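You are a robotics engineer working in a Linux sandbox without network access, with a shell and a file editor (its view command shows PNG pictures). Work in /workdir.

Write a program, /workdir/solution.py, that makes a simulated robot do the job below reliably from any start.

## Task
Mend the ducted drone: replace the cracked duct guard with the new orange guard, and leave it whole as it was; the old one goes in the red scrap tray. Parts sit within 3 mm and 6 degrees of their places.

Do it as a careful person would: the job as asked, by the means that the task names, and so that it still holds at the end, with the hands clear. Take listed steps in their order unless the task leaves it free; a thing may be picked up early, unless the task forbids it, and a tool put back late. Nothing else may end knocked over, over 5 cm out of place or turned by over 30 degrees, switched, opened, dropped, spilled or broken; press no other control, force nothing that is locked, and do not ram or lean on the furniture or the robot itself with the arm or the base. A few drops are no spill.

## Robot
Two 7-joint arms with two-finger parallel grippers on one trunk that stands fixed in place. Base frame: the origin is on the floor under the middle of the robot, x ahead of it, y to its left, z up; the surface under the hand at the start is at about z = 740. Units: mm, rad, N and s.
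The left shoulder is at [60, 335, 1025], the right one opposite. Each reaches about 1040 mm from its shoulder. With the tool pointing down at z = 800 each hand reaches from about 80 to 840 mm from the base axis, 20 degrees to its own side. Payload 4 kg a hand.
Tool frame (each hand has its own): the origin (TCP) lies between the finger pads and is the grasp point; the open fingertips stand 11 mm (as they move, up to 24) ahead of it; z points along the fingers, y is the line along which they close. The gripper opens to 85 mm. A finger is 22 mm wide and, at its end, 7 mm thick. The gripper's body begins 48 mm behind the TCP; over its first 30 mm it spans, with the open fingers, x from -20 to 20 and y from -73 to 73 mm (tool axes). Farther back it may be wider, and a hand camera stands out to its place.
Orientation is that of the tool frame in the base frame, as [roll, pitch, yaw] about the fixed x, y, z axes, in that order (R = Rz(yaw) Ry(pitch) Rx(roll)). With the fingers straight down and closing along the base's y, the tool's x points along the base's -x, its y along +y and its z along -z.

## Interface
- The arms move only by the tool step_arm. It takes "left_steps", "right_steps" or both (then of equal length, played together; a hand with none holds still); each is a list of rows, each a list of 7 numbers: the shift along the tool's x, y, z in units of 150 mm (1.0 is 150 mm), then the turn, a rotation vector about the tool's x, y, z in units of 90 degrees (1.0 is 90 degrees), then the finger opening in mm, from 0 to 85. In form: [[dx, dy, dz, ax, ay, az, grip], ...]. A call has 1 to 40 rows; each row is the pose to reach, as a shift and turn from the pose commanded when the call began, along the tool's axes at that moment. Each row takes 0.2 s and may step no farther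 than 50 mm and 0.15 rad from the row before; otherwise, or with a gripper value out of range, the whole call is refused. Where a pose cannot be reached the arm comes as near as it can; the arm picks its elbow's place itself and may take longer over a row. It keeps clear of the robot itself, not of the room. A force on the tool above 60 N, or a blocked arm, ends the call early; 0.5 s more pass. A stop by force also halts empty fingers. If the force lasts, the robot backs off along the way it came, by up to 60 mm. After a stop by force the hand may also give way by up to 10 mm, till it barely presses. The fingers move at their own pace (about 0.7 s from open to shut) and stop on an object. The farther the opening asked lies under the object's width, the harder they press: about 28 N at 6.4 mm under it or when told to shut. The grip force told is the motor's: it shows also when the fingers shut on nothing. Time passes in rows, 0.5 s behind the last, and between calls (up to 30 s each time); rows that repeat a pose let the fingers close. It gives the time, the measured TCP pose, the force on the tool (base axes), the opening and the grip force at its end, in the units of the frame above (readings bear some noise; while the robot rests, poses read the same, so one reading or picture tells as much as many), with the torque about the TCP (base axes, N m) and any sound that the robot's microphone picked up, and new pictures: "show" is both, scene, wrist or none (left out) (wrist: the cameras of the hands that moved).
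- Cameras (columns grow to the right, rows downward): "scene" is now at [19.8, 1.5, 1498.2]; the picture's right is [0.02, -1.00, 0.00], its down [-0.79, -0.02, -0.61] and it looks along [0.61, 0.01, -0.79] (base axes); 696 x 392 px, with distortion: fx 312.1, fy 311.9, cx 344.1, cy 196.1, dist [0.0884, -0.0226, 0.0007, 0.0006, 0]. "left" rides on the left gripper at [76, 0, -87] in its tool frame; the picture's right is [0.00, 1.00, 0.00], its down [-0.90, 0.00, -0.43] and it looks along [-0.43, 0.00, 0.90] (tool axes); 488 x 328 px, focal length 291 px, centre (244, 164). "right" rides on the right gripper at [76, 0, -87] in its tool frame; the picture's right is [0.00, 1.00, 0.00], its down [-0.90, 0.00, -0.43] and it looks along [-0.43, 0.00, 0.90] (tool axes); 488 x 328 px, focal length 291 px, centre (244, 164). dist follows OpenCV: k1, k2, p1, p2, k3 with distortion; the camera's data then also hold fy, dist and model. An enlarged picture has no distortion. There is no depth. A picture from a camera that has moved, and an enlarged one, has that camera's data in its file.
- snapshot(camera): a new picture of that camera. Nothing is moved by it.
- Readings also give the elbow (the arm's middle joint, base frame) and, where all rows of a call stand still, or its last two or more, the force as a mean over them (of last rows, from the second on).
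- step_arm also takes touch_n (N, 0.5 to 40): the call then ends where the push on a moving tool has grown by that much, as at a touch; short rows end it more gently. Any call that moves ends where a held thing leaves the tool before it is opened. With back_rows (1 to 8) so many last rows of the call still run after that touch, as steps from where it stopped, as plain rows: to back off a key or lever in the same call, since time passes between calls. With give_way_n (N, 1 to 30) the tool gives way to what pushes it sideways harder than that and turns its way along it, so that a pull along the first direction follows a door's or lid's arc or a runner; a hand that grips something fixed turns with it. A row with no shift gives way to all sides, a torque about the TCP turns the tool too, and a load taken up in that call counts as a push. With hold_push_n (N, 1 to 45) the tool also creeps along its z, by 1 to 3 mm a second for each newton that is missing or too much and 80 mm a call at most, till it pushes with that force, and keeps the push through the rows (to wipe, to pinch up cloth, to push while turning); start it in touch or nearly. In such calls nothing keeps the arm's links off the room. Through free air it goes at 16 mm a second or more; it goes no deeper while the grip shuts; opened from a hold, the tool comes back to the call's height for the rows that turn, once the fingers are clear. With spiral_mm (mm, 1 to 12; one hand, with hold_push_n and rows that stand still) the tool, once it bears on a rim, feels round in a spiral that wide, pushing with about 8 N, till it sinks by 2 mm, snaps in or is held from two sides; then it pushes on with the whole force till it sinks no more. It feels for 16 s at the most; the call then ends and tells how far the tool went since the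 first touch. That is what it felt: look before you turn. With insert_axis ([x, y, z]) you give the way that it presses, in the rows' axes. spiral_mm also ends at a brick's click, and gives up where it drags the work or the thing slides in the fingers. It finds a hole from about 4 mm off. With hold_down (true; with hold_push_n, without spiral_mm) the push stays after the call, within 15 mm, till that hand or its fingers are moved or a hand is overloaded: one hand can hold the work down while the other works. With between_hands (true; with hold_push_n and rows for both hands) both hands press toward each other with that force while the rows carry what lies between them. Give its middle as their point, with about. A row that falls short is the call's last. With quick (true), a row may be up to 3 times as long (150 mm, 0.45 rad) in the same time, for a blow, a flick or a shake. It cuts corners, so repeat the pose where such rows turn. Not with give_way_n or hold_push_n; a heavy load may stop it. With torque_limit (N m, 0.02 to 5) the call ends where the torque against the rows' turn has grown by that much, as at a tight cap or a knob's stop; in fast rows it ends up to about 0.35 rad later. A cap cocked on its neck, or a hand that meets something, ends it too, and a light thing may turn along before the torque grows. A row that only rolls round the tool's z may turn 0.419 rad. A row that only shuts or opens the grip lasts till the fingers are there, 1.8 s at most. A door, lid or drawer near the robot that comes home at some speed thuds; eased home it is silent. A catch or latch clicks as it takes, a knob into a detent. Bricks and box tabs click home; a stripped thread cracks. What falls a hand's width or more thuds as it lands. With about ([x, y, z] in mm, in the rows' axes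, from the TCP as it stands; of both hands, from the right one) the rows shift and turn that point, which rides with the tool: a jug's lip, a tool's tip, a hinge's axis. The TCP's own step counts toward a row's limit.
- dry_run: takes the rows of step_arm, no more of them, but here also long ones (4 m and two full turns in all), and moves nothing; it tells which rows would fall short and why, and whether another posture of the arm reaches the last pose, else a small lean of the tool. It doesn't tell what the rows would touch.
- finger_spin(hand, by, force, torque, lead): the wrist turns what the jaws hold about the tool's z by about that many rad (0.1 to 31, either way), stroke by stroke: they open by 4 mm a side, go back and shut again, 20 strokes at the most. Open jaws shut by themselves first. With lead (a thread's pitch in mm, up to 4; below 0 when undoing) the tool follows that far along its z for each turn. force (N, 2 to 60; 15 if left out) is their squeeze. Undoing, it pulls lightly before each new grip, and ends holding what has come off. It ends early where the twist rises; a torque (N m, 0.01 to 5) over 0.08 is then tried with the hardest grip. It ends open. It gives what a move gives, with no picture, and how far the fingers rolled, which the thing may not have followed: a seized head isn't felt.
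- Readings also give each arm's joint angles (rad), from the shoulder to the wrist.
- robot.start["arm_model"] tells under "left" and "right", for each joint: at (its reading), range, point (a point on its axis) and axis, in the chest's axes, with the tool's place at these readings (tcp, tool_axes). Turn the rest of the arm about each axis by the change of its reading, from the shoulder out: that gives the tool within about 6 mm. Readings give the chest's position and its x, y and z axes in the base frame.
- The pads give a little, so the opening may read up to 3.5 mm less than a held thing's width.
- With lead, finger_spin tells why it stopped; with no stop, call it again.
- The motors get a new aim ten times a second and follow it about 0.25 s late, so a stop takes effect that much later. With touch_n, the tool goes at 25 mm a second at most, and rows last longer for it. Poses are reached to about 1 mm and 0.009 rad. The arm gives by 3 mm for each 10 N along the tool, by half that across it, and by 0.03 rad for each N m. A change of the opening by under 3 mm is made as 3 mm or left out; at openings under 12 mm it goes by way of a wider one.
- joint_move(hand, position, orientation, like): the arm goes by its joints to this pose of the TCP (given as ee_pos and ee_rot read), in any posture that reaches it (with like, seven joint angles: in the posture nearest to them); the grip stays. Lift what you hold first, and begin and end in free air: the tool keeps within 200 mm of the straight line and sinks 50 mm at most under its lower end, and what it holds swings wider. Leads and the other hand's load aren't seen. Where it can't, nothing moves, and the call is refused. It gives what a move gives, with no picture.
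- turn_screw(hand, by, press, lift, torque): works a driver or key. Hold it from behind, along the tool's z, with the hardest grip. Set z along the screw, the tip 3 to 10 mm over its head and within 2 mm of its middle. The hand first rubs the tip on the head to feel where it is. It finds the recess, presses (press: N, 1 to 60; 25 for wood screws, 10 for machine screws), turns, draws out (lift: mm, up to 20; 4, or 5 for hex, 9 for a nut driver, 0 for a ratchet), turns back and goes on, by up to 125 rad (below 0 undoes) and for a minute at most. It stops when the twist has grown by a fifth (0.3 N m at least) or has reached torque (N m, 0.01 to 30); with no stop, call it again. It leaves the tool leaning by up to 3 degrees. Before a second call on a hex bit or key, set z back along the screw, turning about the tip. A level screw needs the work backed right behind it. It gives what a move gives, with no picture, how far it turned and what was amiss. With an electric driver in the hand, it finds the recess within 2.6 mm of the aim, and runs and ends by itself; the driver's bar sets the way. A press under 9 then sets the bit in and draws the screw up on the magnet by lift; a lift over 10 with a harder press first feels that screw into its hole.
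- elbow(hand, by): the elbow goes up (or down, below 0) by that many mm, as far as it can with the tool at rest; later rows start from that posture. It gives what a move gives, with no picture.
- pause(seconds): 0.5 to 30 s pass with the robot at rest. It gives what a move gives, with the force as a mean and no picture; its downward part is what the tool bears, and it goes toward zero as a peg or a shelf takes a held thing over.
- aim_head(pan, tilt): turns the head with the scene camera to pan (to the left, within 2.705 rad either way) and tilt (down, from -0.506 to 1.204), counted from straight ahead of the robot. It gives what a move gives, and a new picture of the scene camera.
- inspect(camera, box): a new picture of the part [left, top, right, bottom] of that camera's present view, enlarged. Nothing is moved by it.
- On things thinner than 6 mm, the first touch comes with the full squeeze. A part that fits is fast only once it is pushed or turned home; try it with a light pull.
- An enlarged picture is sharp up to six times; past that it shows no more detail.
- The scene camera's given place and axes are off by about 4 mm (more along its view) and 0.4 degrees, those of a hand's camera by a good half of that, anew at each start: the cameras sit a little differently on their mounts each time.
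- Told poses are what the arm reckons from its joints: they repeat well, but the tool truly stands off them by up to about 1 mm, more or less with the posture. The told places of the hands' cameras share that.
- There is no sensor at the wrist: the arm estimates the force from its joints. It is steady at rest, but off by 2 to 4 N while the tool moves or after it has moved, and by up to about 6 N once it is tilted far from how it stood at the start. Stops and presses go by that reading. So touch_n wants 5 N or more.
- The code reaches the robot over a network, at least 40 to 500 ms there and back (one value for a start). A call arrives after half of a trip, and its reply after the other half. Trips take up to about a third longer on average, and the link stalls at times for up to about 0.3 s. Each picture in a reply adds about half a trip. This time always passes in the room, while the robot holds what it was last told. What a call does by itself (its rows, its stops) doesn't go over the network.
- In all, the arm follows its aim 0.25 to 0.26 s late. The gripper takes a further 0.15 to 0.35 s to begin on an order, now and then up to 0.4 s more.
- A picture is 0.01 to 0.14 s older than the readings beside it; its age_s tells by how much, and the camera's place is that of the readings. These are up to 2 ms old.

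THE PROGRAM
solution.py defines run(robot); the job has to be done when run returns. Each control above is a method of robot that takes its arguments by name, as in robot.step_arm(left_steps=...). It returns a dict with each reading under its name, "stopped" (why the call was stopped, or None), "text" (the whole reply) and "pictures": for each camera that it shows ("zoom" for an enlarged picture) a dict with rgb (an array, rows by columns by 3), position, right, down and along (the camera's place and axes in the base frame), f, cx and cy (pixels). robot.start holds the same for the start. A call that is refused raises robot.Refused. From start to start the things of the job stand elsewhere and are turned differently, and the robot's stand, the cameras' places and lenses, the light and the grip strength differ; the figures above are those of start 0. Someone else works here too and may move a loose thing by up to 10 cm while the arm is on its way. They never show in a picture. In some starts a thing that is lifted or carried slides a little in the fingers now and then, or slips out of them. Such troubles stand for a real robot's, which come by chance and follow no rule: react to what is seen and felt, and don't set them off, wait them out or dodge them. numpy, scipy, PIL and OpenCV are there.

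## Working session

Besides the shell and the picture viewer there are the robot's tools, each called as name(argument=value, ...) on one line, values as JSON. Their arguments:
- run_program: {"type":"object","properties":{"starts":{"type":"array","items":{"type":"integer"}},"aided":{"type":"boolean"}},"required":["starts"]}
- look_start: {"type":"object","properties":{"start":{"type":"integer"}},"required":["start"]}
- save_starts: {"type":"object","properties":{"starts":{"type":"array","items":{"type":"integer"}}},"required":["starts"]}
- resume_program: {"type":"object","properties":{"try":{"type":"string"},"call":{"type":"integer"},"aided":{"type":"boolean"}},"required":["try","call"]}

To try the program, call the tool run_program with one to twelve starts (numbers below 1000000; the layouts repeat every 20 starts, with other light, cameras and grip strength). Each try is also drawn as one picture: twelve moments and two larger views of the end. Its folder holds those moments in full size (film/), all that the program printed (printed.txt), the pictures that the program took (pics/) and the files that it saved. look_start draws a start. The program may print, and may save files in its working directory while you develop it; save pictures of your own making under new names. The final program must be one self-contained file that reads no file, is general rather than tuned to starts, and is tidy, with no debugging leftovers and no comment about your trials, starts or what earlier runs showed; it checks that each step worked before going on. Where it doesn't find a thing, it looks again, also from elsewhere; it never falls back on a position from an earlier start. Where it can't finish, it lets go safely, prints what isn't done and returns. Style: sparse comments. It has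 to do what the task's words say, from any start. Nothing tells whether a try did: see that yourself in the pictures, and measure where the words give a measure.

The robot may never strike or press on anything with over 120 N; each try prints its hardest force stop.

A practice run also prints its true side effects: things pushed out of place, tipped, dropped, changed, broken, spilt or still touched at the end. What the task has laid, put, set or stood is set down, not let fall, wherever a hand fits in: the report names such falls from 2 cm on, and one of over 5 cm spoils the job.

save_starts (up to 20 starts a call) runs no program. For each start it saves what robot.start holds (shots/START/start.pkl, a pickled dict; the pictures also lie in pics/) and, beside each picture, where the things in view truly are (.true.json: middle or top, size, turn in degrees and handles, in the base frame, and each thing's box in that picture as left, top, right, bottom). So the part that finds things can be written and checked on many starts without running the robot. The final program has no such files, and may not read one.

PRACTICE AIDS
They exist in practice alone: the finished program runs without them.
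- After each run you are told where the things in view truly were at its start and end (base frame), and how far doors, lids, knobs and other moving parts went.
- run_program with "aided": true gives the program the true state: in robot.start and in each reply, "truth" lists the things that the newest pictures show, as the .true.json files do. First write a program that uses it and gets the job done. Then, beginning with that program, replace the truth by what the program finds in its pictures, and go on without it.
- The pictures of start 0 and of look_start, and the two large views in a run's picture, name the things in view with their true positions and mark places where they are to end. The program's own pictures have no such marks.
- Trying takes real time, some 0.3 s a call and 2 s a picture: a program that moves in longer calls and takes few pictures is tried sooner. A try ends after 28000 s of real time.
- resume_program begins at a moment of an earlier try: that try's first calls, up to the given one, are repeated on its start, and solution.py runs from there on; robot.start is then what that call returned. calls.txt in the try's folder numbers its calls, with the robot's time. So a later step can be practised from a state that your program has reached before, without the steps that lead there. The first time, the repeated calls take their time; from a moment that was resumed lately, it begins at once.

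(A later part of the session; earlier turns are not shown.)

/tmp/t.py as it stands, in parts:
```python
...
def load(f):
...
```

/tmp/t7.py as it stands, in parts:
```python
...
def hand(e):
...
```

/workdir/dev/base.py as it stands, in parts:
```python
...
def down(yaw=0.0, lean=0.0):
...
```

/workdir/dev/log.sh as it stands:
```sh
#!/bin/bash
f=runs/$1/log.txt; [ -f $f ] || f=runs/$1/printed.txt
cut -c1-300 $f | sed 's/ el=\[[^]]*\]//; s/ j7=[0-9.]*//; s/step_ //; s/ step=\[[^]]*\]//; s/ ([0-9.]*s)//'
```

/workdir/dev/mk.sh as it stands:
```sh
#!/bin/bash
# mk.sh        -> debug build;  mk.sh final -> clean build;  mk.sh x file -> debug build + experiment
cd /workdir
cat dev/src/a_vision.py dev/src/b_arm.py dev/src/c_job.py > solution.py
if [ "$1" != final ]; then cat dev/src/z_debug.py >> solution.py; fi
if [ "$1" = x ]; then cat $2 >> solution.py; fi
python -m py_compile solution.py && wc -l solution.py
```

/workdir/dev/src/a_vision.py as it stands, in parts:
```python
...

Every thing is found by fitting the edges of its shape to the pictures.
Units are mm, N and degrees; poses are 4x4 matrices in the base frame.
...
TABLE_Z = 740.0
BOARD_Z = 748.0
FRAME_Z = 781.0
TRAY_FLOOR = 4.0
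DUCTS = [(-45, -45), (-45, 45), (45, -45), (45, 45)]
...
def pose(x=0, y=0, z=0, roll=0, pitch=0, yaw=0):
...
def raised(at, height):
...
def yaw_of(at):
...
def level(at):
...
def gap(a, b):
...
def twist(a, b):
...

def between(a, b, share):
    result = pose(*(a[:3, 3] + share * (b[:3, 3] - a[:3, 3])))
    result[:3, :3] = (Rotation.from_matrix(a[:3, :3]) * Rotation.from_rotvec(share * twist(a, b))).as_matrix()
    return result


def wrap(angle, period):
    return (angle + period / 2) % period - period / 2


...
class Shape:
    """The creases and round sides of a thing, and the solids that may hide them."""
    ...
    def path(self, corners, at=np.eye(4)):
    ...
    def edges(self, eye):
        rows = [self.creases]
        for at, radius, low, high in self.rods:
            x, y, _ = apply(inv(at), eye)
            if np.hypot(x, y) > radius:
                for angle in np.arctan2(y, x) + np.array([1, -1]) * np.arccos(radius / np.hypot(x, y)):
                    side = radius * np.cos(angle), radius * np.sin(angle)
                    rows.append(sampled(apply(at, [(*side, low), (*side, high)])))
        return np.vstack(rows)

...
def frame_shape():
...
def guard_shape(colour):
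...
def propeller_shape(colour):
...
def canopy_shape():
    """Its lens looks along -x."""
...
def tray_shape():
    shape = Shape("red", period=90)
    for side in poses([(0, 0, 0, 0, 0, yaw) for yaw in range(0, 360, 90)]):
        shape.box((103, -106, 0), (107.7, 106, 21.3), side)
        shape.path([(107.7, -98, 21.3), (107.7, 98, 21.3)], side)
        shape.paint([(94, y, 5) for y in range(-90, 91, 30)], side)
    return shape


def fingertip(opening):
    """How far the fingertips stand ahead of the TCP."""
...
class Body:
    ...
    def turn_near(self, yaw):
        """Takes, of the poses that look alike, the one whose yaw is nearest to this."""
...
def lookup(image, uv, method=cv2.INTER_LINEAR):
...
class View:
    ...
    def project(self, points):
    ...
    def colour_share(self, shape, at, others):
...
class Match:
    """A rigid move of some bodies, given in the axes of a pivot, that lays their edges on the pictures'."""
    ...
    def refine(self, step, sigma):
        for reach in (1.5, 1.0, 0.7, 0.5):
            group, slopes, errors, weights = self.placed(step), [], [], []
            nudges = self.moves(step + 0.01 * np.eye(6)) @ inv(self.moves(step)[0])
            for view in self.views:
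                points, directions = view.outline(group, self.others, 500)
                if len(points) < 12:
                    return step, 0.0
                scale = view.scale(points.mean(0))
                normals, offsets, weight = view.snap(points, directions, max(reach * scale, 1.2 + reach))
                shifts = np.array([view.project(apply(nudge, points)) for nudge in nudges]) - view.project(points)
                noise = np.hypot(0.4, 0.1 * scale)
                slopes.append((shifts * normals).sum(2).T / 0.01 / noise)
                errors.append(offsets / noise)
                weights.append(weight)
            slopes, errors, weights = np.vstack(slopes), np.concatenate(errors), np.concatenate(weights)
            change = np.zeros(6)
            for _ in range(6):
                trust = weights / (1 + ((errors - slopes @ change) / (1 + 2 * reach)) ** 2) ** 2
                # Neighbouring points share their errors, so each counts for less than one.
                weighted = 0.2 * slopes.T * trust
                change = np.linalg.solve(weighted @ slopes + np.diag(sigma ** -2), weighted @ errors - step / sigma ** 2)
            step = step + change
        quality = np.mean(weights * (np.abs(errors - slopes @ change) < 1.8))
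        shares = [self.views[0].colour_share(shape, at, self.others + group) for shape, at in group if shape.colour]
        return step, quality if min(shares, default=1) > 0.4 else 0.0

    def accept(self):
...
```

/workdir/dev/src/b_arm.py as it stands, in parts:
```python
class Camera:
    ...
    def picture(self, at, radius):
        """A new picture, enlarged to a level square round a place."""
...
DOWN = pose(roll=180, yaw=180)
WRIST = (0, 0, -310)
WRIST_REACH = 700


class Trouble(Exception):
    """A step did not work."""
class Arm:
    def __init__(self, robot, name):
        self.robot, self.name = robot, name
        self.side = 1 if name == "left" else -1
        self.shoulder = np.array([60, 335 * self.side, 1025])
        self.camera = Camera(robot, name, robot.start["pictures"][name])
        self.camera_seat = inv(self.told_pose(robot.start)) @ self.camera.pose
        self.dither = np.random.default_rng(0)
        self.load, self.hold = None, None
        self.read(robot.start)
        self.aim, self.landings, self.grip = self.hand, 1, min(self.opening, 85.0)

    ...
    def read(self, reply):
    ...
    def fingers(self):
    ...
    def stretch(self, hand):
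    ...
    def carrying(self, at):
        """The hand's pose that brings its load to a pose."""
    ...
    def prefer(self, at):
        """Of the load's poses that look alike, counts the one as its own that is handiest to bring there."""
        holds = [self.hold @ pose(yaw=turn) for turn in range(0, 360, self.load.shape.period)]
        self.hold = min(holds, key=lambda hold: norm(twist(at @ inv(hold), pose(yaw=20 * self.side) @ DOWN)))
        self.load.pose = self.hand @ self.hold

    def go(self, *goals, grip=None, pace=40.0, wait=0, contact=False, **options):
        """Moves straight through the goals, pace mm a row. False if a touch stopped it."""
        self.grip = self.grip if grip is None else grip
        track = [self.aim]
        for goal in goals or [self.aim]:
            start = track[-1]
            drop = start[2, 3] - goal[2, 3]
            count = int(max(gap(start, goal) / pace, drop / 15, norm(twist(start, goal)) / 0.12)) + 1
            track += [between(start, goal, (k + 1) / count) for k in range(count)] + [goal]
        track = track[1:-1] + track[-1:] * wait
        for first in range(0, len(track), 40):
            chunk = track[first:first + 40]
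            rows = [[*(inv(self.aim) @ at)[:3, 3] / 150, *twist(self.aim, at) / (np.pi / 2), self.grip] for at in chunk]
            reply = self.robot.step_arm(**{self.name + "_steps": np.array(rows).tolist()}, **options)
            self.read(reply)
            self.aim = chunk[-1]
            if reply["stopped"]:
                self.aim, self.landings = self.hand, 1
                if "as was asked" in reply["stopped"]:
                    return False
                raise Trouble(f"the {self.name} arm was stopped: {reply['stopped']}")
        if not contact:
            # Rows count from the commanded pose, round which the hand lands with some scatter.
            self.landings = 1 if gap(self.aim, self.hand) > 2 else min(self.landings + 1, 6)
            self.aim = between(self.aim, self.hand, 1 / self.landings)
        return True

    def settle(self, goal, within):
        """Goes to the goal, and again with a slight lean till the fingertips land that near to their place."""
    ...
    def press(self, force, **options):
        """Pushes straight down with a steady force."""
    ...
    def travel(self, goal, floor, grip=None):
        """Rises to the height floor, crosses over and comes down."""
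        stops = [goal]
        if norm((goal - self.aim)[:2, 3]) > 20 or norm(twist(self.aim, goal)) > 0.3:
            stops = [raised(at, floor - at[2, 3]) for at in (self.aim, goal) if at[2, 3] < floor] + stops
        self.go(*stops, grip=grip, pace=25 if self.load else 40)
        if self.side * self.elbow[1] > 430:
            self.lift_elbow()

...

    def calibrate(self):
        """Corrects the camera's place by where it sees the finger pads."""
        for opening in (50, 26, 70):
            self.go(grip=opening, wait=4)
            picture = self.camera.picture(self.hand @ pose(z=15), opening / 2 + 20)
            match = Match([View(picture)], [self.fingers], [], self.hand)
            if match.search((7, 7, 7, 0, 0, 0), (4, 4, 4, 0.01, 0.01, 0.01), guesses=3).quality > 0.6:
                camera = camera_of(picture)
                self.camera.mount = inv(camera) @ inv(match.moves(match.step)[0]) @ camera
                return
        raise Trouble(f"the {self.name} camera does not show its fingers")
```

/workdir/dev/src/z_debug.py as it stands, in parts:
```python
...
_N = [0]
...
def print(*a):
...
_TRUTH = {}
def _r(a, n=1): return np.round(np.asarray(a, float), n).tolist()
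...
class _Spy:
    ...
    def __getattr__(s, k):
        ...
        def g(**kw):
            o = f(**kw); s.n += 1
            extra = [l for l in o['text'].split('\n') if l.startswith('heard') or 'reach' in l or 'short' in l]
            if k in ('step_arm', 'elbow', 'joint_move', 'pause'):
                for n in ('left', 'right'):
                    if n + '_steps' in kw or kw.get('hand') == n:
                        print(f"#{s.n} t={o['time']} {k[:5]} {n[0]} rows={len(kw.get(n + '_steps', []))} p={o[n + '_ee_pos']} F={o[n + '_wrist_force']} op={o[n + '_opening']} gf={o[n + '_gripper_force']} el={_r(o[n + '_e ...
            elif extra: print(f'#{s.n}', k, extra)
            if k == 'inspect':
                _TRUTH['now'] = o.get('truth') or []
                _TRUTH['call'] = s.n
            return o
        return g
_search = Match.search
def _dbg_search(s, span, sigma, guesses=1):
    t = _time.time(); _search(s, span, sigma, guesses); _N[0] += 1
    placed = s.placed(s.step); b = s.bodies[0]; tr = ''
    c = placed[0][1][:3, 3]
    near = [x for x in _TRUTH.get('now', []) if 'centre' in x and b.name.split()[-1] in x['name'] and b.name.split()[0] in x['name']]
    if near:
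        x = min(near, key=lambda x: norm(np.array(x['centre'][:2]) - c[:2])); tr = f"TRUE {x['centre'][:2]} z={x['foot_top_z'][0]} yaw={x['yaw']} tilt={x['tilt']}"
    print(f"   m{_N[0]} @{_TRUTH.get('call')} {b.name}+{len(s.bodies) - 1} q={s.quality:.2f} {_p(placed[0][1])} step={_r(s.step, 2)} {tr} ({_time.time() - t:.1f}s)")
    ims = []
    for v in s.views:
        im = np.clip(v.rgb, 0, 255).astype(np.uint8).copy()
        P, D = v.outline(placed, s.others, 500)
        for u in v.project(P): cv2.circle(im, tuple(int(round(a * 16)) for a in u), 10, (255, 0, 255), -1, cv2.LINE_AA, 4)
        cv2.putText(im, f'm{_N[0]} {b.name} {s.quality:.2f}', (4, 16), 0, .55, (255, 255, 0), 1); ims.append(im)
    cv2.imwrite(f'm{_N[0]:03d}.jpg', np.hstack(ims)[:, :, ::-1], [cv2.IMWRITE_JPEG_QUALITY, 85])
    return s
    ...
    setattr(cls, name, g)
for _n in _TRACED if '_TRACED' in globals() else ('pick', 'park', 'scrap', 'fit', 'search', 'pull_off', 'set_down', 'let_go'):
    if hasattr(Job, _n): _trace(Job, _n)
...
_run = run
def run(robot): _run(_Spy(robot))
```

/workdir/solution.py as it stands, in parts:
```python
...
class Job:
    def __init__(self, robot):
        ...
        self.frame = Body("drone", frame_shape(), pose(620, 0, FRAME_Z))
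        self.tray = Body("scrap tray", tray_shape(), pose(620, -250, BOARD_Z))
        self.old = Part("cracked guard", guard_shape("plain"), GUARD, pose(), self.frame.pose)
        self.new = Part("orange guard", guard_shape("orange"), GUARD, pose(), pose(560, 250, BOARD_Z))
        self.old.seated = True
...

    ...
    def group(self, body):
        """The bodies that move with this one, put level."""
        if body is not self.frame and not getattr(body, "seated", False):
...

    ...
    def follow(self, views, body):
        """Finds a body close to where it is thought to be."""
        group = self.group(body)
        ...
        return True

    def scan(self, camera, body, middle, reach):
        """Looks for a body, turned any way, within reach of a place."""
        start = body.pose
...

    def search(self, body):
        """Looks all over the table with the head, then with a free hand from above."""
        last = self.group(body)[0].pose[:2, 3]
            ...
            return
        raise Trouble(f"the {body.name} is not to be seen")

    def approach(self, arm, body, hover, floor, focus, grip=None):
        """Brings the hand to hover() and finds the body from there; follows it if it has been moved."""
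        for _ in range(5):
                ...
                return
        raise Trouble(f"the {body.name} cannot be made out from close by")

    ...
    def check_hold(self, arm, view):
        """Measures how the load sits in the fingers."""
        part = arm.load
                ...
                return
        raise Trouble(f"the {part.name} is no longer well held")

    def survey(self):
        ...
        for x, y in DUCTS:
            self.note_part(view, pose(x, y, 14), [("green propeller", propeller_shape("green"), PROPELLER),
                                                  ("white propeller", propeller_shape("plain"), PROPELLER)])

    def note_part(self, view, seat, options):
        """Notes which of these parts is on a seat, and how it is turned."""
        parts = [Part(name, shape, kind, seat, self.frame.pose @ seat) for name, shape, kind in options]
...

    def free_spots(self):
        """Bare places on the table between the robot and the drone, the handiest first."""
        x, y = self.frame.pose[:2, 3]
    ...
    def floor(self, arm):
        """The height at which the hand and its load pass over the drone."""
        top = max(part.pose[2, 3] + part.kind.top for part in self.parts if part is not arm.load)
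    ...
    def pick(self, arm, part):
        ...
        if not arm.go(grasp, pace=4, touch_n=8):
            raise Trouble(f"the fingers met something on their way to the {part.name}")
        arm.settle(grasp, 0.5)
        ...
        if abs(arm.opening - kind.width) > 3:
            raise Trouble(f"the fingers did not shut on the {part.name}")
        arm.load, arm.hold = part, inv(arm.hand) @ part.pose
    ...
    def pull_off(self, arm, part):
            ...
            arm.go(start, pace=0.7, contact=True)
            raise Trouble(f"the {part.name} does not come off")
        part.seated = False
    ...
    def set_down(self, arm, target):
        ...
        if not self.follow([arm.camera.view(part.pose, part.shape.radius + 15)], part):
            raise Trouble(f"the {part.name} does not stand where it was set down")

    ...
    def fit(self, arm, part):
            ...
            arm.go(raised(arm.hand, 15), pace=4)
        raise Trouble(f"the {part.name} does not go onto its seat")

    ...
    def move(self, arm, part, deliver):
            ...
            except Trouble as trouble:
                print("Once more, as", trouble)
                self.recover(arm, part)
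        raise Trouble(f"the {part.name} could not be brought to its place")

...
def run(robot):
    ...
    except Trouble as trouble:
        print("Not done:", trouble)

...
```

```bash
cd /workdir; cp -r dev/src dev/src_v2; python - <<'EOF'
p='dev/src/a_vision.py'; s=open(p).read()
s=s.replace('''    shape = Shape("red", period=90)
''','''    shape = Shape("red", period=90, sure=0.6)
''')
s=s.replace('''        shape.path([(107.7, -98, 21.3), (107.7, 98, 21.3)], side)
''','''        shape.path([(107.7, -98, 21.3), (107.7, 98, 21.3)], side)
        shape.path([(103, -96, 21.3), (103, 96, 21.3)], side)
''')
s=s.replace('''        shares = [self.views[0].colour_share(shape, at, self.others + group) for shape, at in group if shape.colour]
        return step, quality if min(shares, default=1) > 0.4 else 0.0
''','''        painted = [(shape, at) for shape, at in group if shape.colour]
        if painted and self.views[0].colour_share(*painted[0], self.others + group) < 0.4:
            quality = 0.0
        return step, quality
''')
s=s.replace('''def between(a, b, share):''','''def angle(a, b):
    return np.degrees(norm(twist(a, b)))


def between(a, b, share):''')
s=s.replace("def wrap(angle, period):\n    return (angle + period / 2)","def wrap(turn, period):\n    return (turn + period / 2)")
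s=s.replace('''                for angle in np.arctan2(y, x) + np.array([1, -1]) * np.arccos(radius / np.hypot(x, y)):
                    side = radius * np.cos(angle), radius * np.sin(angle)''','''                for bearing in np.arctan2(y, x) + np.array([1, -1]) * np.arccos(radius / np.hypot(x, y)):
                    side = radius * np.cos(bearing), radius * np.sin(bearing)''')
open(p,'w').write(s)

p='dev/src/b_arm.py'; s=open(p).read()
s=s.replace('''WRIST_REACH = 700
''','''WRIST_REACH = 700
ELBOW_UP = [0, 0.15, 0, 1.6, 0, 1.4, 2.4]
''')
s=s.replace('''        self.camera = Camera(robot, name''','''        self.handy_yaw = 30 * self.side
        self.home = pose(400, 380 * self.side, 1000, yaw=self.handy_yaw) @ DOWN
        self.camera = Camera(robot, name''')
s=s.replace("key=lambda hold: norm(twist(at @ inv(hold), pose(yaw=20 * self.side) @ DOWN)))","key=lambda hold: angle(at @ inv(hold), self.home))")
s=s.replace("drop / 15, norm(twist(start, goal)) / 0.12)","drop / 15, angle(start, goal) / 7)")
s=s.replace('''        if not contact:
            # Rows count''','''        if not contact:
            if gap(self.aim, self.hand) > 12 or angle(self.aim, self.hand) > 8:
                self.aim = self.hand
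                raise Trouble(f"the {self.name} arm does not reach far enough")
            # Rows count''')
s=s.replace("norm(twist(self.aim, goal)) > 0.3:","angle(self.aim, goal) > 8:")
a=s.index("        if self.side * self.elbow[1] > 430:"); b=s.index("    def calibrate")
s=s[:a]+'''        if self.side * self.elbow[1] > 450:
            # Keeps the elbow over the table, away from what stands beside it.
            self.read(self.robot.elbow(hand=self.name, by=150))

    def rest(self):
        """Takes the empty hand out of the way, with the elbow up and the wrist unwound."""
        if self.hand[2, 3] < 920:
            self.go(raised(self.aim, 920 - self.aim[2, 3]), contact=True)
        euler = Rotation.from_matrix(self.home[:3, :3]).as_euler("xyz")
        self.read(self.robot.joint_move(hand=self.name, position=self.home[:3, 3].tolist(),
                                        orientation=euler.tolist(), like=ELBOW_UP))
        self.aim, self.landings = self.hand, 1

'''+s[b:]
open(p,'w').write(s)
EOF
cat > dev/src/c_job.py <<'EOF'


# ---------------------------------------------------------------- the job

# tip: where the fingertips go, in the part's frame. Heights over the seat: at entry the part first meets
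# the drone, at hover it is lined up. margin: the room it is carried with, in case it slides in the fingers.
Kind = namedtuple("Kind", "tip top width open shut entry hover margin snaps")
CANOPY = Kind(tip=(0, 0, 10), top=28, width=30, open=50, shut=15, entry=7, hover=20, margin=18, snaps=True)
PROPELLER = Kind(tip=(0, 0, 7.8), top=16, width=12, open=26, shut=0, entry=7, hover=18, margin=14, snaps=True)
GUARD = Kind(tip=(-45, 0, 8), top=24, width=25, open=38, shut=10, entry=14, hover=45, margin=32, snaps=False)

STANDING = (99, 99, 1.5, 0.4, 0.4, 99)


class Part(Body):
    """A part and its seat, which is given in the axes of the drone's frame."""

    def __init__(self, name, shape, kind, seat, at):
        super().__init__(name, shape, at)
        self.kind, self.seat = kind, seat
        self.depot = None


class Job:
    def __init__(self, robot):
        self.robot = robot
        self.arms = self.left, self.right = Arm(robot, "left"), Arm(robot, "right")
        self.head = None
        self.frame = Body("drone", frame_shape(), pose(620, 0, FRAME_Z))
        self.tray = Body("scrap tray", tray_shape(), pose(620, -250, BOARD_Z))
        self.old = Part("cracked guard", guard_shape("plain"), GUARD, pose(), self.frame.pose)
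        self.new = Part("orange guard", guard_shape("orange"), GUARD, pose(), pose(560, 250, BOARD_Z))
        self.parts, self.seated, self.spots = [self.old, self.new], [self.old], []

    # ---- seeing

    def group(self, body):
        """The bodies that move with this one, put level."""
        if body is not self.frame and body not in self.seated:
            body.pose = level(body.pose)
            return [body]
        self.frame.pose = level(self.frame.pose)
        for part in self.seated:
            part.pose = self.frame.pose @ part.seat
        return [self.frame] + self.seated

    def match(self, views, bodies, pivot=None):
        others = [self.frame, self.tray, self.left.fingers, self.right.fingers] + self.parts
        return Match(views, bodies, others, level(bodies[0].pose) if pivot is None else pivot)

    def follow(self, views, body):
        """Finds a body close to where it is thought to be."""
        group = self.group(body)
        turn = min(np.degrees(10 / group[0].shape.radius), 30)
        if not self.match(views, group).search((16, 16, 0, 0, 0, turn), STANDING).accept():
            return False
        if body in self.seated:
            self.match(views, [body]).search((1, 1, 0, 0, 0, 0), (1, 1, 1, 0.3, 0.3, 2)).accept()
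        return True

    def scan(self, camera, body, middle, reach):
        """Looks for a body, turned any way, within reach of a place."""
        lead = self.group(body)[0]
        known = lead.pose
        lead.pose = pose(*middle, known[2, 3], yaw=yaw_of(known))
        match = self.match([camera.view(lead.pose, reach + lead.shape.radius)], self.group(body))
        match.search((reach, reach, 0, 0, 0, lead.shape.period / 2), (99, 99, 3, 0.6, 0.6, 99), guesses=8)
        found = match.accept()
        lead.pose = pose(*lead.pose[:2, 3], known[2, 3], yaw=yaw_of(lead.pose)) if found else known
        lead.turn_near(yaw_of(known))
        self.group(body)
        return found

    def search(self, body):
        """Looks all over the table with the head, then with a free hand from above."""
        last = self.group(body)[0].pose[:2, 3]
        tiles = sorted(itertools.product((330, 600), (-400, -130, 130, 400)), key=lambda tile: norm(tile - last))
        self.clear_view()
        if any(self.scan(self.head, body, tile, 140) for tile in [last] + tiles):
            return
        for place in last + np.array([(0, 0), (0, 130), (0, -130), (-130, 0)]):
            arm = min(self.arms, key=lambda arm: (arm.load is not None, -arm.side * place[1]))
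            self.clear_view(arm)
            arm.travel(self.lookout(arm, place, 200), 920, grip=85)
            if self.scan(arm.camera, body, place, 90):
                return
        raise Trouble(f"the {body.name} is not to be seen")

    def clear_view(self, spared=None):
        """Takes the arms out of the way, all but the spared one."""
        for arm in self.arms:
            if arm is not spared and arm.load:
                x, y, z = (380, 380 * arm.side, FRAME_Z + 30) - arm.load.pose[:3, 3]
                arm.travel(pose(x, y, z) @ arm.aim, self.floor(arm))
            elif arm is not spared and gap(arm.hand, arm.home) > 10:
                arm.rest()

    def lookout(self, arm, place, height):
        """The hand's pose for looking at a place from above."""
        hands = (pose(*place, BOARD_Z + 30, pitch=-lean) @ pose(z=height) @ DOWN for lean in range(0, 61, 3))
        return min(hands, key=lambda hand: max(arm.stretch(hand), WRIST_REACH))

    def approach(self, arm, body, hover, focus, grip=None):
        """Brings the hand to hover() and finds the body from there; follows it if it has been moved."""
        for _ in range(6):
            self.clear_view(arm)
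            arm.travel(hover(), self.floor(arm), grip)
            views = [arm.camera.view(at, radius) for at, radius in focus()]
            if arm.load:
                self.check_hold(arm, views[-1])
            if not self.follow(views, body):
                self.search(body)
            elif gap(hover(), arm.hand) < 12 and angle(hover(), arm.hand) < 8:
                return views
        raise Trouble(f"the {body.name} cannot be made out from close by")

    def check_hold(self, arm, view):
        """Measures how the load sits in the fingers."""
        part = arm.load
        match = self.match([view], [part], arm.hand @ pose(z=fingertip(arm.opening) - 4))
        spans = [(12, 0, 12, 0, 30, 0)] + [(6, 0, 6, 0, 0, 60), (10, 0, 10, 0, 30, 60)] * (part.kind is PROPELLER)
        sigma = (5, 0.6, 5, 1.5, 15, 30)
        match.search((2, 0, 2, 0, 3, 0), sigma)
        for span in spans:
            if match.quality < 0.65:
                match.search(span, sigma, guesses=4)
        if abs(arm.opening - part.kind.width) > 4 or not match.accept():
            raise Trouble(f"the {part.name} is no longer well held")
        arm.hold = inv(arm.hand) @ part.pose

    def view_drone(self):
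        """A picture of the whole drone from above."""
        arm = self.nearer_arm()
        return self.approach(arm, self.frame, lambda: self.lookout(arm, self.frame.pose[:2, 3], 128),
                             lambda: [(self.frame.pose, 85)], grip=85)[0]

    def survey(self):
        for arm in self.arms:
            arm.rest()
            arm.calibrate()
        self.head = Camera(self.robot, "scene", self.robot.aim_head(pan=0.0, tilt=0.95)["pictures"]["scene"])
        for body in (self.frame, self.tray, self.new):
            self.search(body)
        self.spots = self.free_spots()
        view = self.view_drone()
        self.note_part(view, pose(z=20.1), [("canopy", canopy_shape(), CANOPY)])
        for x, y in DUCTS:
            self.note_part(view, pose(x, y, 14), [("green propeller", propeller_shape("green"), PROPELLER),
                                                  ("white propeller", propeller_shape("plain"), PROPELLER)])

    def note_part(self, view, seat, options):
        """Notes which of these parts is on a seat, and how it is turned."""
        parts = [Part(name, shape, kind, seat, self.frame.pose @ seat) for name, shape, kind in options]
        span = (1, 1, 0, 0, 0, parts[0].shape.period / 2)
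        best = max((self.match([view], [part]).search(span, (1, 1, 1, 0.3, 0.3, 99), guesses=4) for part in parts),
                   key=lambda match: match.quality)
        if not best.accept():
            raise Trouble(f"no {' or '.join(part.name for part in parts)} is seen in its place on the drone")
        part = best.bodies[0]
        part.seat = seat @ pose(yaw=yaw_of(inv(self.frame.pose) @ part.pose))
        self.parts.append(part)
        self.seated.append(part)

    def note_guard(self):
        """Notes how the new guard sits, within its play round the motors."""
        view = self.view_drone()
        for body in (self.frame, self.new):
            if not self.match([view], [body]).search((1, 1, 0, 0, 0, 0), (1, 1, 1, 0.3, 0.3, 1)).accept():
                return
        seat = inv(self.frame.pose) @ self.new.pose
        self.new.seat = pose(*np.clip(seat[:2, 3], -0.6, 0.6), yaw=np.clip(yaw_of(seat), -0.5, 0.5))

    def free_spots(self):
        """Bare places on the table between the robot and the drone, the handiest first."""
        x, y = self.frame.pose[:2, 3]
        view = self.head.view(pose(x - 230, y, TABLE_Z), 260)
        busy = norm(view.directions, axis=2)
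        disc = np.array([(u, v, 0) for u in range(-50, 51, 3) for v in range(-50, 51, 3) if np.hypot(u, v) < 50])
        spots = [np.array([u, v, TABLE_Z]) for u in x - np.arange(175, 300, 10) for v in y + np.arange(-240, 241, 10)]
        side = self.nearer_arm().side
        return sorted(spots, key=lambda spot: norm(spot[:2] - (x, y + 30 * side))
                      + 3000 * np.mean(lookup(busy, view.project(spot + disc)[None]) > 0.6))

    # ---- handling

    def nearer_arm(self):
        return self.left if self.frame.pose[1, 3] > 0 else self.right

    def floor(self, arm):
        """The height at which the hand and its load pass over the drone."""
        top = max([FRAME_Z + 27] + [part.pose[2, 3] + part.kind.top for part in self.seated])
        if arm.load:
            return top + arm.load.kind.margin + arm.hand[2, 3] - arm.load.pose[2, 3]
        return top + 40

    def seat_of(self, part):
        return level(self.frame.pose @ part.seat)

    def grasp(self, arm, part):
        """The hand's pose for gripping a part, leaning just enough to reach both the part and its seat."""
        kind, turn = part.kind, yaw_of(part.seat)
        if part not in self.seated:
            part.turn_near(turn + arm.handy_yaw)
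        square = wrap(turn, 180) - turn if kind is CANOPY else -turn
        for lean in range(0, 21, 2):
            grip = pose(*kind.tip, yaw=square) @ pose(z=0.1 * lean, pitch=-lean) @ DOWN @ pose(z=-fingertip(kind.width))
            if max(arm.stretch(raised(at @ grip, 30)) for at in (self.seat_of(part), part.pose)) < WRIST_REACH:
                break
        return level(part.pose) @ grip

    def pick(self, arm, part):
        kind = part.kind
        clear = kind.top - kind.tip[2] + 3
        self.approach(arm, part, lambda: raised(self.grasp(arm, part), clear + 15),
                      lambda: [(part.pose, part.shape.radius + 22)], grip=kind.open)
        grasp = self.grasp(arm, part)
        arm.settle(raised(grasp, clear), 0.9)
        if not arm.go(grasp, pace=4, touch_n=8):
            raise Trouble(f"the fingers met something on their way to the {part.name}")
        arm.settle(grasp, 0.6)
        arm.go(grip=kind.shut, wait=5, contact=True)
        if abs(arm.opening - kind.width) > 3:
            raise Trouble(f"the fingers did not shut on the {part.name}")
        arm.load, arm.hold = part, inv(arm.hand) @ part.pose
        if part in self.seated:
            self.pull_off(arm, part)
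        else:
            part.depot = level(part.pose)

    def pull_off(self, arm, part):
        start, before = arm.aim, arm.force[2]
        arm.go(raised(start, 7), pace=0.7, contact=True)
        if part.kind.snaps and "pop" not in arm.heard:
            arm.go(raised(start, 14), pace=0.7, contact=True)
        if before - arm.force[2] > 8:
            arm.go(start, pace=0.7, contact=True)
            raise Trouble(f"the {part.name} does not come off")
        self.seated.remove(part)
        arm.go(raised(start, part.kind.entry + 10), pace=4)

    def let_go(self, arm, kind):
        arm.load = None
        arm.go(grip=kind.open, wait=4, contact=True)
        arm.go(raised(arm.aim, kind.top - kind.tip[2] + 18), pace=12)

    def set_down(self, arm, target):
        part = arm.load
        arm.settle(arm.carrying(raised(target, 4)), 1.5)
        arm.go(arm.carrying(raised(target, -0.8)), pace=1.2, touch_n=7, contact=True)
        self.let_go(arm, part.kind)
        if not self.follow([arm.camera.view(part.pose, part.shape.radius + 15)], part):
            raise Trouble(f"the {part.name} does not stand where it was set down")

    def parking_place(self, part):
        others = [body for body in self.parts + [self.frame, self.tray] if body is not part]
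        for spot in self.spots:
            if all(norm(spot[:2] - body.pose[:2, 3]) > 1.15 * body.shape.radius + 42 for body in others):
                return pose(*spot, yaw=yaw_of(part.seat))
        raise Trouble(f"there is no room for the {part.name}")

    def park(self, arm, part):
        target = self.parking_place(part)
        arm.prefer(target)
        arm.travel(arm.carrying(raised(target, 25)), self.floor(arm))
        self.check_hold(arm, arm.camera.view(part.pose, 40))
        self.set_down(arm, target)

    def scrap(self, arm, part):
        arm.prefer(self.tray.pose)
        self.approach(arm, self.tray, lambda: arm.carrying(raised(level(self.tray.pose), 50)),
                      lambda: [(self.tray.pose, 150)])
        self.set_down(arm, raised(level(self.tray.pose), TRAY_FLOOR))

    def engaged(self, arm, part):
        self.check_hold(arm, arm.camera.view(part.pose, part.shape.radius + 5))
        return gap(part.pose, self.seat_of(part)) < 4.3 and angle(part.pose, self.seat_of(part)) < 3

    def engage(self, arm, part):
        """Lowers the load onto its seat, and feels for the hole if it lands on the rim."""
        kind, seat = part.kind, self.seat_of(part)
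        arm.settle(arm.carrying(raised(seat, kind.entry + 1.5)), 0.45)
        arm.go(arm.carrying(raised(seat, 2.5)), pace=1, touch_n=7, contact=True)
        if self.engaged(arm, part):
            return True
        if not kind.snaps or angle(part.pose, seat) > 3:
            return False
        arm.press(9, spiral_mm=3)
        return self.engaged(arm, part)

    def push_home(self, arm, part):
        for force in (21, 26, 31) if part.kind.snaps else (5,):
            arm.press(force)
            if "snap" in arm.heard:
                return True
        return not part.kind.snaps

    def fit(self, arm, part):
        kind = part.kind

        def focus():
            return [(self.frame.pose, 90)] + [(raised(self.seat_of(part), 8), 36)] * kind.snaps

        for _ in range(4):
            arm.prefer(self.seat_of(part))
            self.approach(arm, self.frame, lambda: arm.carrying(raised(self.seat_of(part), kind.hover)), focus)
            if self.engage(arm, part) and self.push_home(arm, part):
                self.seated.append(part)
                return self.let_go(arm, kind)
            arm.go(raised(arm.hand, 15), pace=4)
        raise Trouble(f"the {part.name} does not go onto its seat")

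    def put_aside(self, arm, part):
        """Lowers a load that is badly held till it touches down."""
        if part is self.old:
            target = raised(level(self.tray.pose), TRAY_FLOOR)
        else:
            target = part.depot if part is self.new else self.parking_place(part)
        arm.go(raised(arm.aim, 15), pace=4, contact=True)
        arm.prefer(target)
        arm.travel(arm.carrying(raised(target, 30)), self.floor(arm))
        arm.go(arm.carrying(raised(target, -8)), pace=2, touch_n=6, contact=True)

    def recover(self, arm, part):
        """Frees the hand and finds the part anew."""
        if arm.load and arm.opening > part.kind.width - 4 and part not in self.seated:
            self.put_aside(arm, part)
        self.let_go(arm, part.kind)
        if part not in self.seated:
            part.pose = pose(*part.pose[:2, 3], (TABLE_Z + BOARD_Z) / 2, yaw=yaw_of(part.pose))
        self.search(part)

    def move(self, arm, part, deliver):
        for _ in range(4):
            try:
                self.pick(arm, part)
                return deliver(arm, part)
            except Trouble as trouble:
                print("Once more, as", trouble)
                self.recover(arm, part)
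        raise Trouble(f"the {part.name} could not be brought to its place")

    def mend(self):
        self.survey()
        small = [part for part in self.parts if part.kind.snaps]
        for part in small:
            self.move(self.nearer_arm(), part, self.park)
        self.move(self.right, self.old, self.scrap)
        self.move(self.left, self.new, self.fit)
        self.note_guard()
        for part in small[::-1]:
            self.move(self.nearer_arm(), part, self.fit)
        self.clear_view()


def run(robot):
    job = Job(robot)
    try:
        job.mend()
    except Trouble as trouble:
        print("Not done:", trouble)
EOF
python - <<'EOF'
p='/workdir/dev/src/z_debug.py'; s=open(p).read()
s=s.replace("    t = _time.time(); _search(s, span, sigma, guesses); _N[0] += 1\n","""    _REC.append(dict(n=_N[0] + 1, views=[v.rec for v in s.views], bodies=[(b.name, b.pose.copy()) for b in s.bodies], others=s.rec, pivot=s.pivot, span=span, sigma=sigma, guesses=guesses, truth=_TRUTH.get('now', [])))
    t = _time.time(); _search(s, span, sigma, guesses); _N[0] += 1
    _REC[-1].update(q=s.quality, step=s.step)
""")
s=s.replace("_search = Match.search\n","""_REC = []
_vinit = View.__init__
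def _dbg_vinit(s, picture, mount=np.eye(4), *a, **k):
    _vinit(s, picture, mount, *a, **k); s.rec = ({k: v for k, v in picture.items() if k != 'rgb'}, mount)
View.__init__ = _dbg_vinit
_minit = Match.__init__
def _dbg_minit(s, views, bodies, others, pivot):
    _minit(s, views, bodies, others, pivot)
    s.rec = [(b.name, b.pose.copy(), 2 * (b.shape.boxes[0][1][1] - .1) if b.name == 'fingers' else 0) for b in others if b not in bodies]
Match.__init__ = _dbg_minit
_search = Match.search
""")
s=s.replace("def run(robot): _run(_Spy(robot))","""def run(robot):
    try: _run(_Spy(robot))
    finally: _pickle.dump(_REC, open('rec.pkl', 'wb'))""")
s=s.replace("'set_down', 'let_go')","'set_down', 'put_aside', 'view_drone', 'note_guard')")
s=s.replace("if l.startswith('heard') or 'reach' in l or 'short' in l]","if l.startswith('heard') or 'reach' in l or 'short' in l or 'spiral' in l or 'felt' in l]")
s=s.replace("""            if k == 'inspect':""","""            if 'spiral_mm' in kw: print('SPIRAL', [l for l in o['text'].split('\\n') if ':' not in l[:22] or 'touch' in l])
            if k == 'inspect':""")
open(p,'w').write(s)
EOF
cat > /tmp/x2.py <<'EOF'
def trial(job, arm, part, off):
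    kind=part.kind
    arm.prefer(job.seat_of(part))
    job.approach(arm, job.frame, lambda: arm.carrying(raised(job.seat_of(part), kind.hover)),
                 lambda: [(job.frame.pose, 90), (raised(job.seat_of(part), 8), 36)])
    seat=pose(*off)@job.seat_of(part); true=job.seat_of(part)
    arm.settle(arm.carrying(raised(seat, kind.entry + 1.5)), 0.45)
    arm.go(arm.carrying(raised(seat, 2.5)), pace=1, touch_n=7, contact=True)
    a=job.engaged(arm,part); hold=arm.hold; e0=(part.pose-true)[:3,3]
    arm.press(9, spiral_mm=3)
    b=job.engaged(arm,part)
    print('TRIAL',part.name,off,'first',a,_r(e0),'then',b,_r((part.pose-true)[:3,3],2),'angle',_r(angle(part.pose,true)),'slide',_r((arm.hold-hold)[:3,3]),arm.heard)
    arm.go(raised(arm.hand, 15), pace=4)
def _run(robot):
    job=Job(robot); job.survey(); arm=job.nearer_arm()
    for part in job.parts[2:4]+job.parts[5:6]:
        job.pick(arm,part)
        for off in [(1.6,0),(0,1.6),(-1.6,0),(0,-1.6),(1.8,1.8),(-1.8,-1.8)]: trial(job,arm,part,off)
        job.park(arm,part)
EOF
dev/mk.sh x /tmp/x2.py
```

```text
1082 solution.py
```

run_program(starts=[4,3], aided=true)

```text
start 4: the program crashed; ended at 80 s after 35 calls; force stops 0; side effects: d canopy is still touched; picture: runs/016_start4/film.png
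truly, at the start (base frame, mm): orange guard middle [568.0, 157.0, 760.0], turned 136.0 degrees; green propeller middle [715.0, -112.0, 803.0], turned -90.0 degrees; white propeller middle [715.0, -22.0, 803.0], turned -90.0 degrees; green propeller middle [625.0, -22.0, 803.0], turned -90.0 degrees; white propeller middle [625.0, -112.0, 803.0], turned -90.0 degrees; blue camera canopy middle [670.0, -60.0, 815.0], turned -90.0 degrees; cracked duct guard middle [670.0, -60.0, 793.0], turned -90.0 degrees; red scrap tray top [675.0, -310.0, 752.0], turned -90.0 degrees; red scrap tray middle [675.0, -310.0, 759.0], turned -90.0 degrees; ducted drone middle [670.0, -60.0, 778.0], turned -90.0 degrees; beige repair board middle [705.0, -60.0, 744.0], turned -90.0 degrees
truly, at the end (base frame, mm): orange guard middle [568.0, 157.0, 760.0], turned 136.0 degrees; green propeller middle [715.0, -111.0, 803.0], turned -90.0 degrees; white propeller middle [715.0, -21.0, 803.0], turned -90.0 degrees; green propeller middle [625.0, -21.0, 803.0], turned -90.0 degrees; white propeller middle [625.0, -111.0, 803.0], turned -90.0 degrees; blue camera canopy middle [670.0, -60.0, 817.0], turned -89.0 degrees; cracked duct guard middle [670.0, -60.0, 793.0], turned -90.0 degrees; red scrap tray top [675.0, -310.0, 752.0], turned -90.0 degrees; ducted drone middle [670.0, -60.0, 778.0], turned -90.0 degrees; beige repair board middle [705.0, -60.0, 744.0], turned -90.0 degrees; red scrap tray middle [675.0, -310.0, 759.0], turned -90.0 degrees; drone leaflet middle [990.0, 35.0, 873.0], turned -85.0 degrees; green swab tube middle [525.0, 655.0, 780.0], turned -90.0 degrees; blue spray bottle middle [525.0, 720.0, 787.0], turned -90.0 degrees
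Traceback (most recent call last):
  File "solution.py", line 1062, in run
    try: _run(_Spy(robot))
         ~~~~^^^^^^^^^^^^^
  File "solution.py", line 1081, in _run
    for off in [(1.6,0),(0,1.6),(-1.6,0),(0,-1.6),(1.8,1.8),(-1.8,-1.8)]: trial(job,arm,part,off)
                                                                          ~~~~~^^^^^^^^^^^^^^^^^^
  File "solution.py", line 1073, in trial
    arm.press(9, spiral_mm=3)
    ~~~~~~~~~^^^^^^^^^^^^^^^^
  File "solution.py", line 589, in press
    self.go(wait=6, contact=True, hold_push_n=force, insert_axis=(-self.aim[2, :3]).tolist(), **options)
    ~~~~~~~^^^^^^^^^^^^^^^^^^^^^^^^^^^^^^^^^^^^^^^^^^^^^^^^^^^^^^^^^^^^^^^^^^^^^^^^^^^^^^^^^^^^^^^^^^^^^
  File "solution.py", line 565, in go
    raise Trouble(f"the {self.name} arm was stopped: {reply['stopped']}")
<run_path>.Trouble: the right arm was stopped: stopped in row 7 (right hand): it sank and bears again, or is held from two sides; the commanded pose is now the measured one

start 3: the program crashed; ended at 54 s after 29 calls; force stops 0; side effects: d canopy is still touched; picture: runs/016_start3/film.png
truly, at the start (base frame, mm): orange guard middle [465.0, 342.0, 760.0], turned -153.0 degrees; green propeller middle [615.0, 38.0, 803.0], turned -90.0 degrees; white propeller middle [615.0, 128.0, 803.0], turned -90.0 degrees; green propeller middle [525.0, 128.0, 803.0], turned -90.0 degrees; white propeller middle [525.0, 38.0, 803.0], turned -90.0 degrees; blue camera canopy middle [570.0, 90.0, 815.0], turned -90.0 degrees; cracked duct guard middle [570.0, 90.0, 793.0], turned -90.0 degrees; red scrap tray top [575.0, -160.0, 752.0], turned -90.0 degrees; red scrap tray middle [575.0, -160.0, 759.0], turned -90.0 degrees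; ducted drone middle [570.0, 90.0, 778.0], turned -90.0 degrees; beige repair board middle [605.0, 90.0, 744.0], turned -90.0 degrees
truly, at the end (base frame, mm): orange guard middle [465.0, 342.0, 760.0], turned -153.0 degrees; green propeller middle [615.0, 38.0, 803.0], turned -90.0 degrees; white propeller middle [615.0, 128.0, 803.0], turned -90.0 degrees; green propeller middle [525.0, 128.0, 803.0], turned -90.0 degrees; white propeller middle [525.0, 38.0, 803.0], turned -90.0 degrees; blue camera canopy middle [570.0, 90.0, 817.0], turned -90.0 degrees; cracked duct guard middle [570.0, 90.0, 793.0], turned -90.0 degrees; red scrap tray top [575.0, -160.0, 752.0], turned -90.0 degrees; ducted drone middle [570.0, 90.0, 778.0], turned -90.0 degrees; beige repair board middle [605.0, 90.0, 744.0], turned -90.0 degrees; red scrap tray middle [575.0, -160.0, 759.0], turned -90.0 degrees; drone leaflet middle [902.0, 201.0, 873.0], turned -91.0 degrees
Traceback (most recent call last):
  File "solution.py", line 1062, in run
    try: _run(_Spy(robot))
         ~~~~^^^^^^^^^^^^^
  File "solution.py", line 1081, in _run
    for off in [(1.6,0),(0,1.6),(-1.6,0),(0,-1.6),(1.8,1.8),(-1.8,-1.8)]: trial(job,arm,part,off)
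                                                                          ~~~~~^^^^^^^^^^^^^^^^^^
  File "solution.py", line 1073, in trial
    arm.press(9, spiral_mm=3)
    ~~~~~~~~~^^^^^^^^^^^^^^^^
  File "solution.py", line 589, in press
    self.go(wait=6, contact=True, hold_push_n=force, insert_axis=(-self.aim[2, :3]).tolist(), **options)
    ~~~~~~~^^^^^^^^^^^^^^^^^^^^^^^^^^^^^^^^^^^^^^^^^^^^^^^^^^^^^^^^^^^^^^^^^^^^^^^^^^^^^^^^^^^^^^^^^^^^^
  File "solution.py", line 565, in go
    raise Trouble(f"the {self.name} arm was stopped: {reply['stopped']}")
<run_path>.Trouble: the left arm was stopped: stopped in row 7 (left hand): it sank and bears again, or is held from two sides; the commanded pose is now the measured one
```

```bash
cd /workdir; sed -i 's/if "as was asked" in reply\["stopped"\]:/if "as was asked" in reply["stopped"] or "spiral_mm" in options:/' dev/src/b_arm.py; dev/mk.sh x /tmp/x2.py; dev/log.sh 016_start4 | head -12 | cut -c1-200; grep joint runs/016_start4/log.txt | head -4
```

```text
1082 solution.py
#1 t=2.4 joint l rows=0 p=[400.0, 380.2, 1000.3] F=[0.6, -0.4, -0.7] op=85.0 gf=0.0 
#2 t=4.8 l rows=5 p=[399.9, 380.2, 1000.4] F=[0.9, -0.4, -0.9] op=50.4 gf=0.0 
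   m1 @3 fingers+0 q=0.98 [398.86, 380.42, 1005.21, -149.89, 179.76] 
#4 t=21.9 joint r rows=0 p=[400.1, -380.2, 999.9] F=[-1.8, -0.6, 1.5] op=85.0 gf=0.1 
#5 t=24.3 r rows=5 p=[400.1, -380.2, 999.9] F=[-1.7, -0.5, 1.5] op=50.4 gf=0.1 
   m2 @6 fingers+0 q=0.97 [398.59, -380.77, 1003.34, 149.89, 179.88] 
== search drone
   m3 @8 drone+1 q=0.50 [675.49, -61.2, 778.6, 0.24, 0.02] 
== search scrap tray
   m4 @9 scrap tray+0 q=0.66 [689.5, -315.78, 738.54, 0.44, 0.43] TRUE [675.0, -310.0] z=748.0 yaw=-90.0 tilt=0
== search orange guard
   m5 @10 orange guard+0 q=0.76 [572.29, 155.42, 745.77, -43.47, 0.13] TRUE [568.0, 157.0] z=748.0 yaw=136.0 tilt=0
#1 t=2.4 joint l rows=0 p=[400.0, 380.2, 1000.3] F=[0.6, -0.4, -0.7] op=85.0 gf=0.0 el=[114.0, 354.0, 1441.0] j7=2.731 
#4 t=21.9 joint r rows=0 p=[400.1, -380.2, 999.9] F=[-1.8, -0.6, 1.5] op=85.0 gf=0.1 el=[116.0, -352.0, 1441.0] j7=2.74 
SPIRAL ["right joints allow a turn about the tool's z of: [6.109, -0.524]", 'the right tool went since the first touch: [-0.8, -1.4, 0.5]', 'stopped in row 7 (right hand): it sank and bears again, or is held from two sides; the commanded pose is now the measured one']
```

run_program(starts=[4,3], aided=true)

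```text
start 4: the program crashed; ended at 416 s after 245 calls; force stops 0; side effects: d body was pushed out of place; d prop0 is still touched; picture: runs/017_start4/film.png
truly, at the start (base frame, mm): orange guard middle [568.0, 157.0, 760.0], turned 136.0 degrees; green propeller middle [715.0, -112.0, 803.0], turned -90.0 degrees; white propeller middle [715.0, -22.0, 803.0], turned -90.0 degrees; green propeller middle [625.0, -22.0, 803.0], turned -90.0 degrees; white propeller middle [625.0, -112.0, 803.0], turned -90.0 degrees; blue camera canopy middle [670.0, -60.0, 815.0], turned -90.0 degrees; cracked duct guard middle [670.0, -60.0, 793.0], turned -90.0 degrees; red scrap tray top [675.0, -310.0, 752.0], turned -90.0 degrees; red scrap tray middle [675.0, -310.0, 759.0], turned -90.0 degrees; ducted drone middle [670.0, -60.0, 778.0], turned -90.0 degrees; beige repair board middle [705.0, -60.0, 744.0], turned -90.0 degrees
truly, at the end (base frame, mm): orange guard middle [556.0, 211.0, 760.0], turned 112.0 degrees; green propeller middle [451.0, 28.0, 795.0], turned -129.0 degrees; white propeller middle [508.0, 97.0, 795.0], turned -130.0 degrees; green propeller middle [439.0, 155.0, 798.0], turned -130.0 degrees; white propeller middle [492.0, -199.0, 748.0], turned -90.0 degrees; blue camera canopy middle [356.0, 108.0, 754.0], turned -130.0 degrees; cracked duct guard middle [449.0, 97.0, 786.0], turned -130.0 degrees; red scrap tray top [675.0, -310.0, 752.0], turned -90.0 degrees; ducted drone middle [449.0, 97.0, 771.0], turned -130.0 degrees; beige repair board middle [705.0, -60.0, 744.0], turned -90.0 degrees; green swab tube middle [525.0, 655.0, 780.0], turned -90.0 degrees; red scrap tray middle [675.0, -310.0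, 759.0], turned -90.0 degrees; blue spray bottle middle [525.0, 720.0, 787.0], turned -90.0 degrees
Traceback (most recent call last):
  File "solution.py", line 1062, in run
    try: _run(_Spy(robot))
         ~~~~^^^^^^^^^^^^^
  File "solution.py", line 1082, in _run
    job.park(arm,part)
    ~~~~~~~~^^^^^^^^^^
  File "solution.py", line 1048, in g
    try: return f(s, *a, **k)
                ~^^^^^^^^^^^^
  File "solution.py", line 885, in park
    arm.travel(arm.carrying(raised(target, 25)), self.floor(arm))
    ~~~~~~~~~~^^^^^^^^^^^^^^^^^^^^^^^^^^^^^^^^^^^^^^^^^^^^^^^^^^^
  File "solution.py", line 597, in travel
    self.go(*stops, grip=grip, pace=25 if self.load else 40)
    ~~~~~~~^^^^^^^^^^^^^^^^^^^^^^^^^^^^^^^^^^^^^^^^^^^^^^^^^
  File "solution.py", line 569, in go
    raise Trouble(f"the {self.name} arm does not reach far enough")
<run_path>.Trouble: the right arm does not reach far enough

start 3: the program ran to its end; ended at 416 s after 248 calls; force stops 0; side effects: none; picture: runs/017_start3/film.png
truly, at the start (base frame, mm): orange guard middle [465.0, 342.0, 760.0], turned -153.0 degrees; green propeller middle [615.0, 38.0, 803.0], turned -90.0 degrees; white propeller middle [615.0, 128.0, 803.0], turned -90.0 degrees; green propeller middle [525.0, 128.0, 803.0], turned -90.0 degrees; white propeller middle [525.0, 38.0, 803.0], turned -90.0 degrees; blue camera canopy middle [570.0, 90.0, 815.0], turned -90.0 degrees; cracked duct guard middle [570.0, 90.0, 793.0], turned -90.0 degrees; red scrap tray top [575.0, -160.0, 752.0], turned -90.0 degrees; red scrap tray middle [575.0, -160.0, 759.0], turned -90.0 degrees; ducted drone middle [570.0, 90.0, 778.0], turned -90.0 degrees; beige repair board middle [605.0,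 90.0, 744.0], turned -90.0 degrees
truly, at the end (base frame, mm): orange guard middle [465.0, 342.0, 760.0], turned -153.0 degrees; green propeller middle [367.0, 179.0, 748.0], turned -90.0 degrees; white propeller middle [615.0, 128.0, 803.0], turned -90.0 degrees; green propeller middle [525.0, 128.0, 803.0], turned -90.0 degrees; white propeller middle [388.0, 39.0, 748.0], turned -90.0 degrees; blue camera canopy middle [387.0, 116.0, 754.0], turned -89.0 degrees; cracked duct guard middle [571.0, 90.0, 793.0], turned -90.0 degrees; red scrap tray top [575.0, -160.0, 752.0], turned -90.0 degrees; ducted drone middle [570.0, 90.0, 778.0], turned -90.0 degrees; beige repair board middle [605.0, 90.0, 744.0], turned -90.0 degrees; red scrap tray middle [575.0, -160.0, 759.0], turned -90.0 degrees
```

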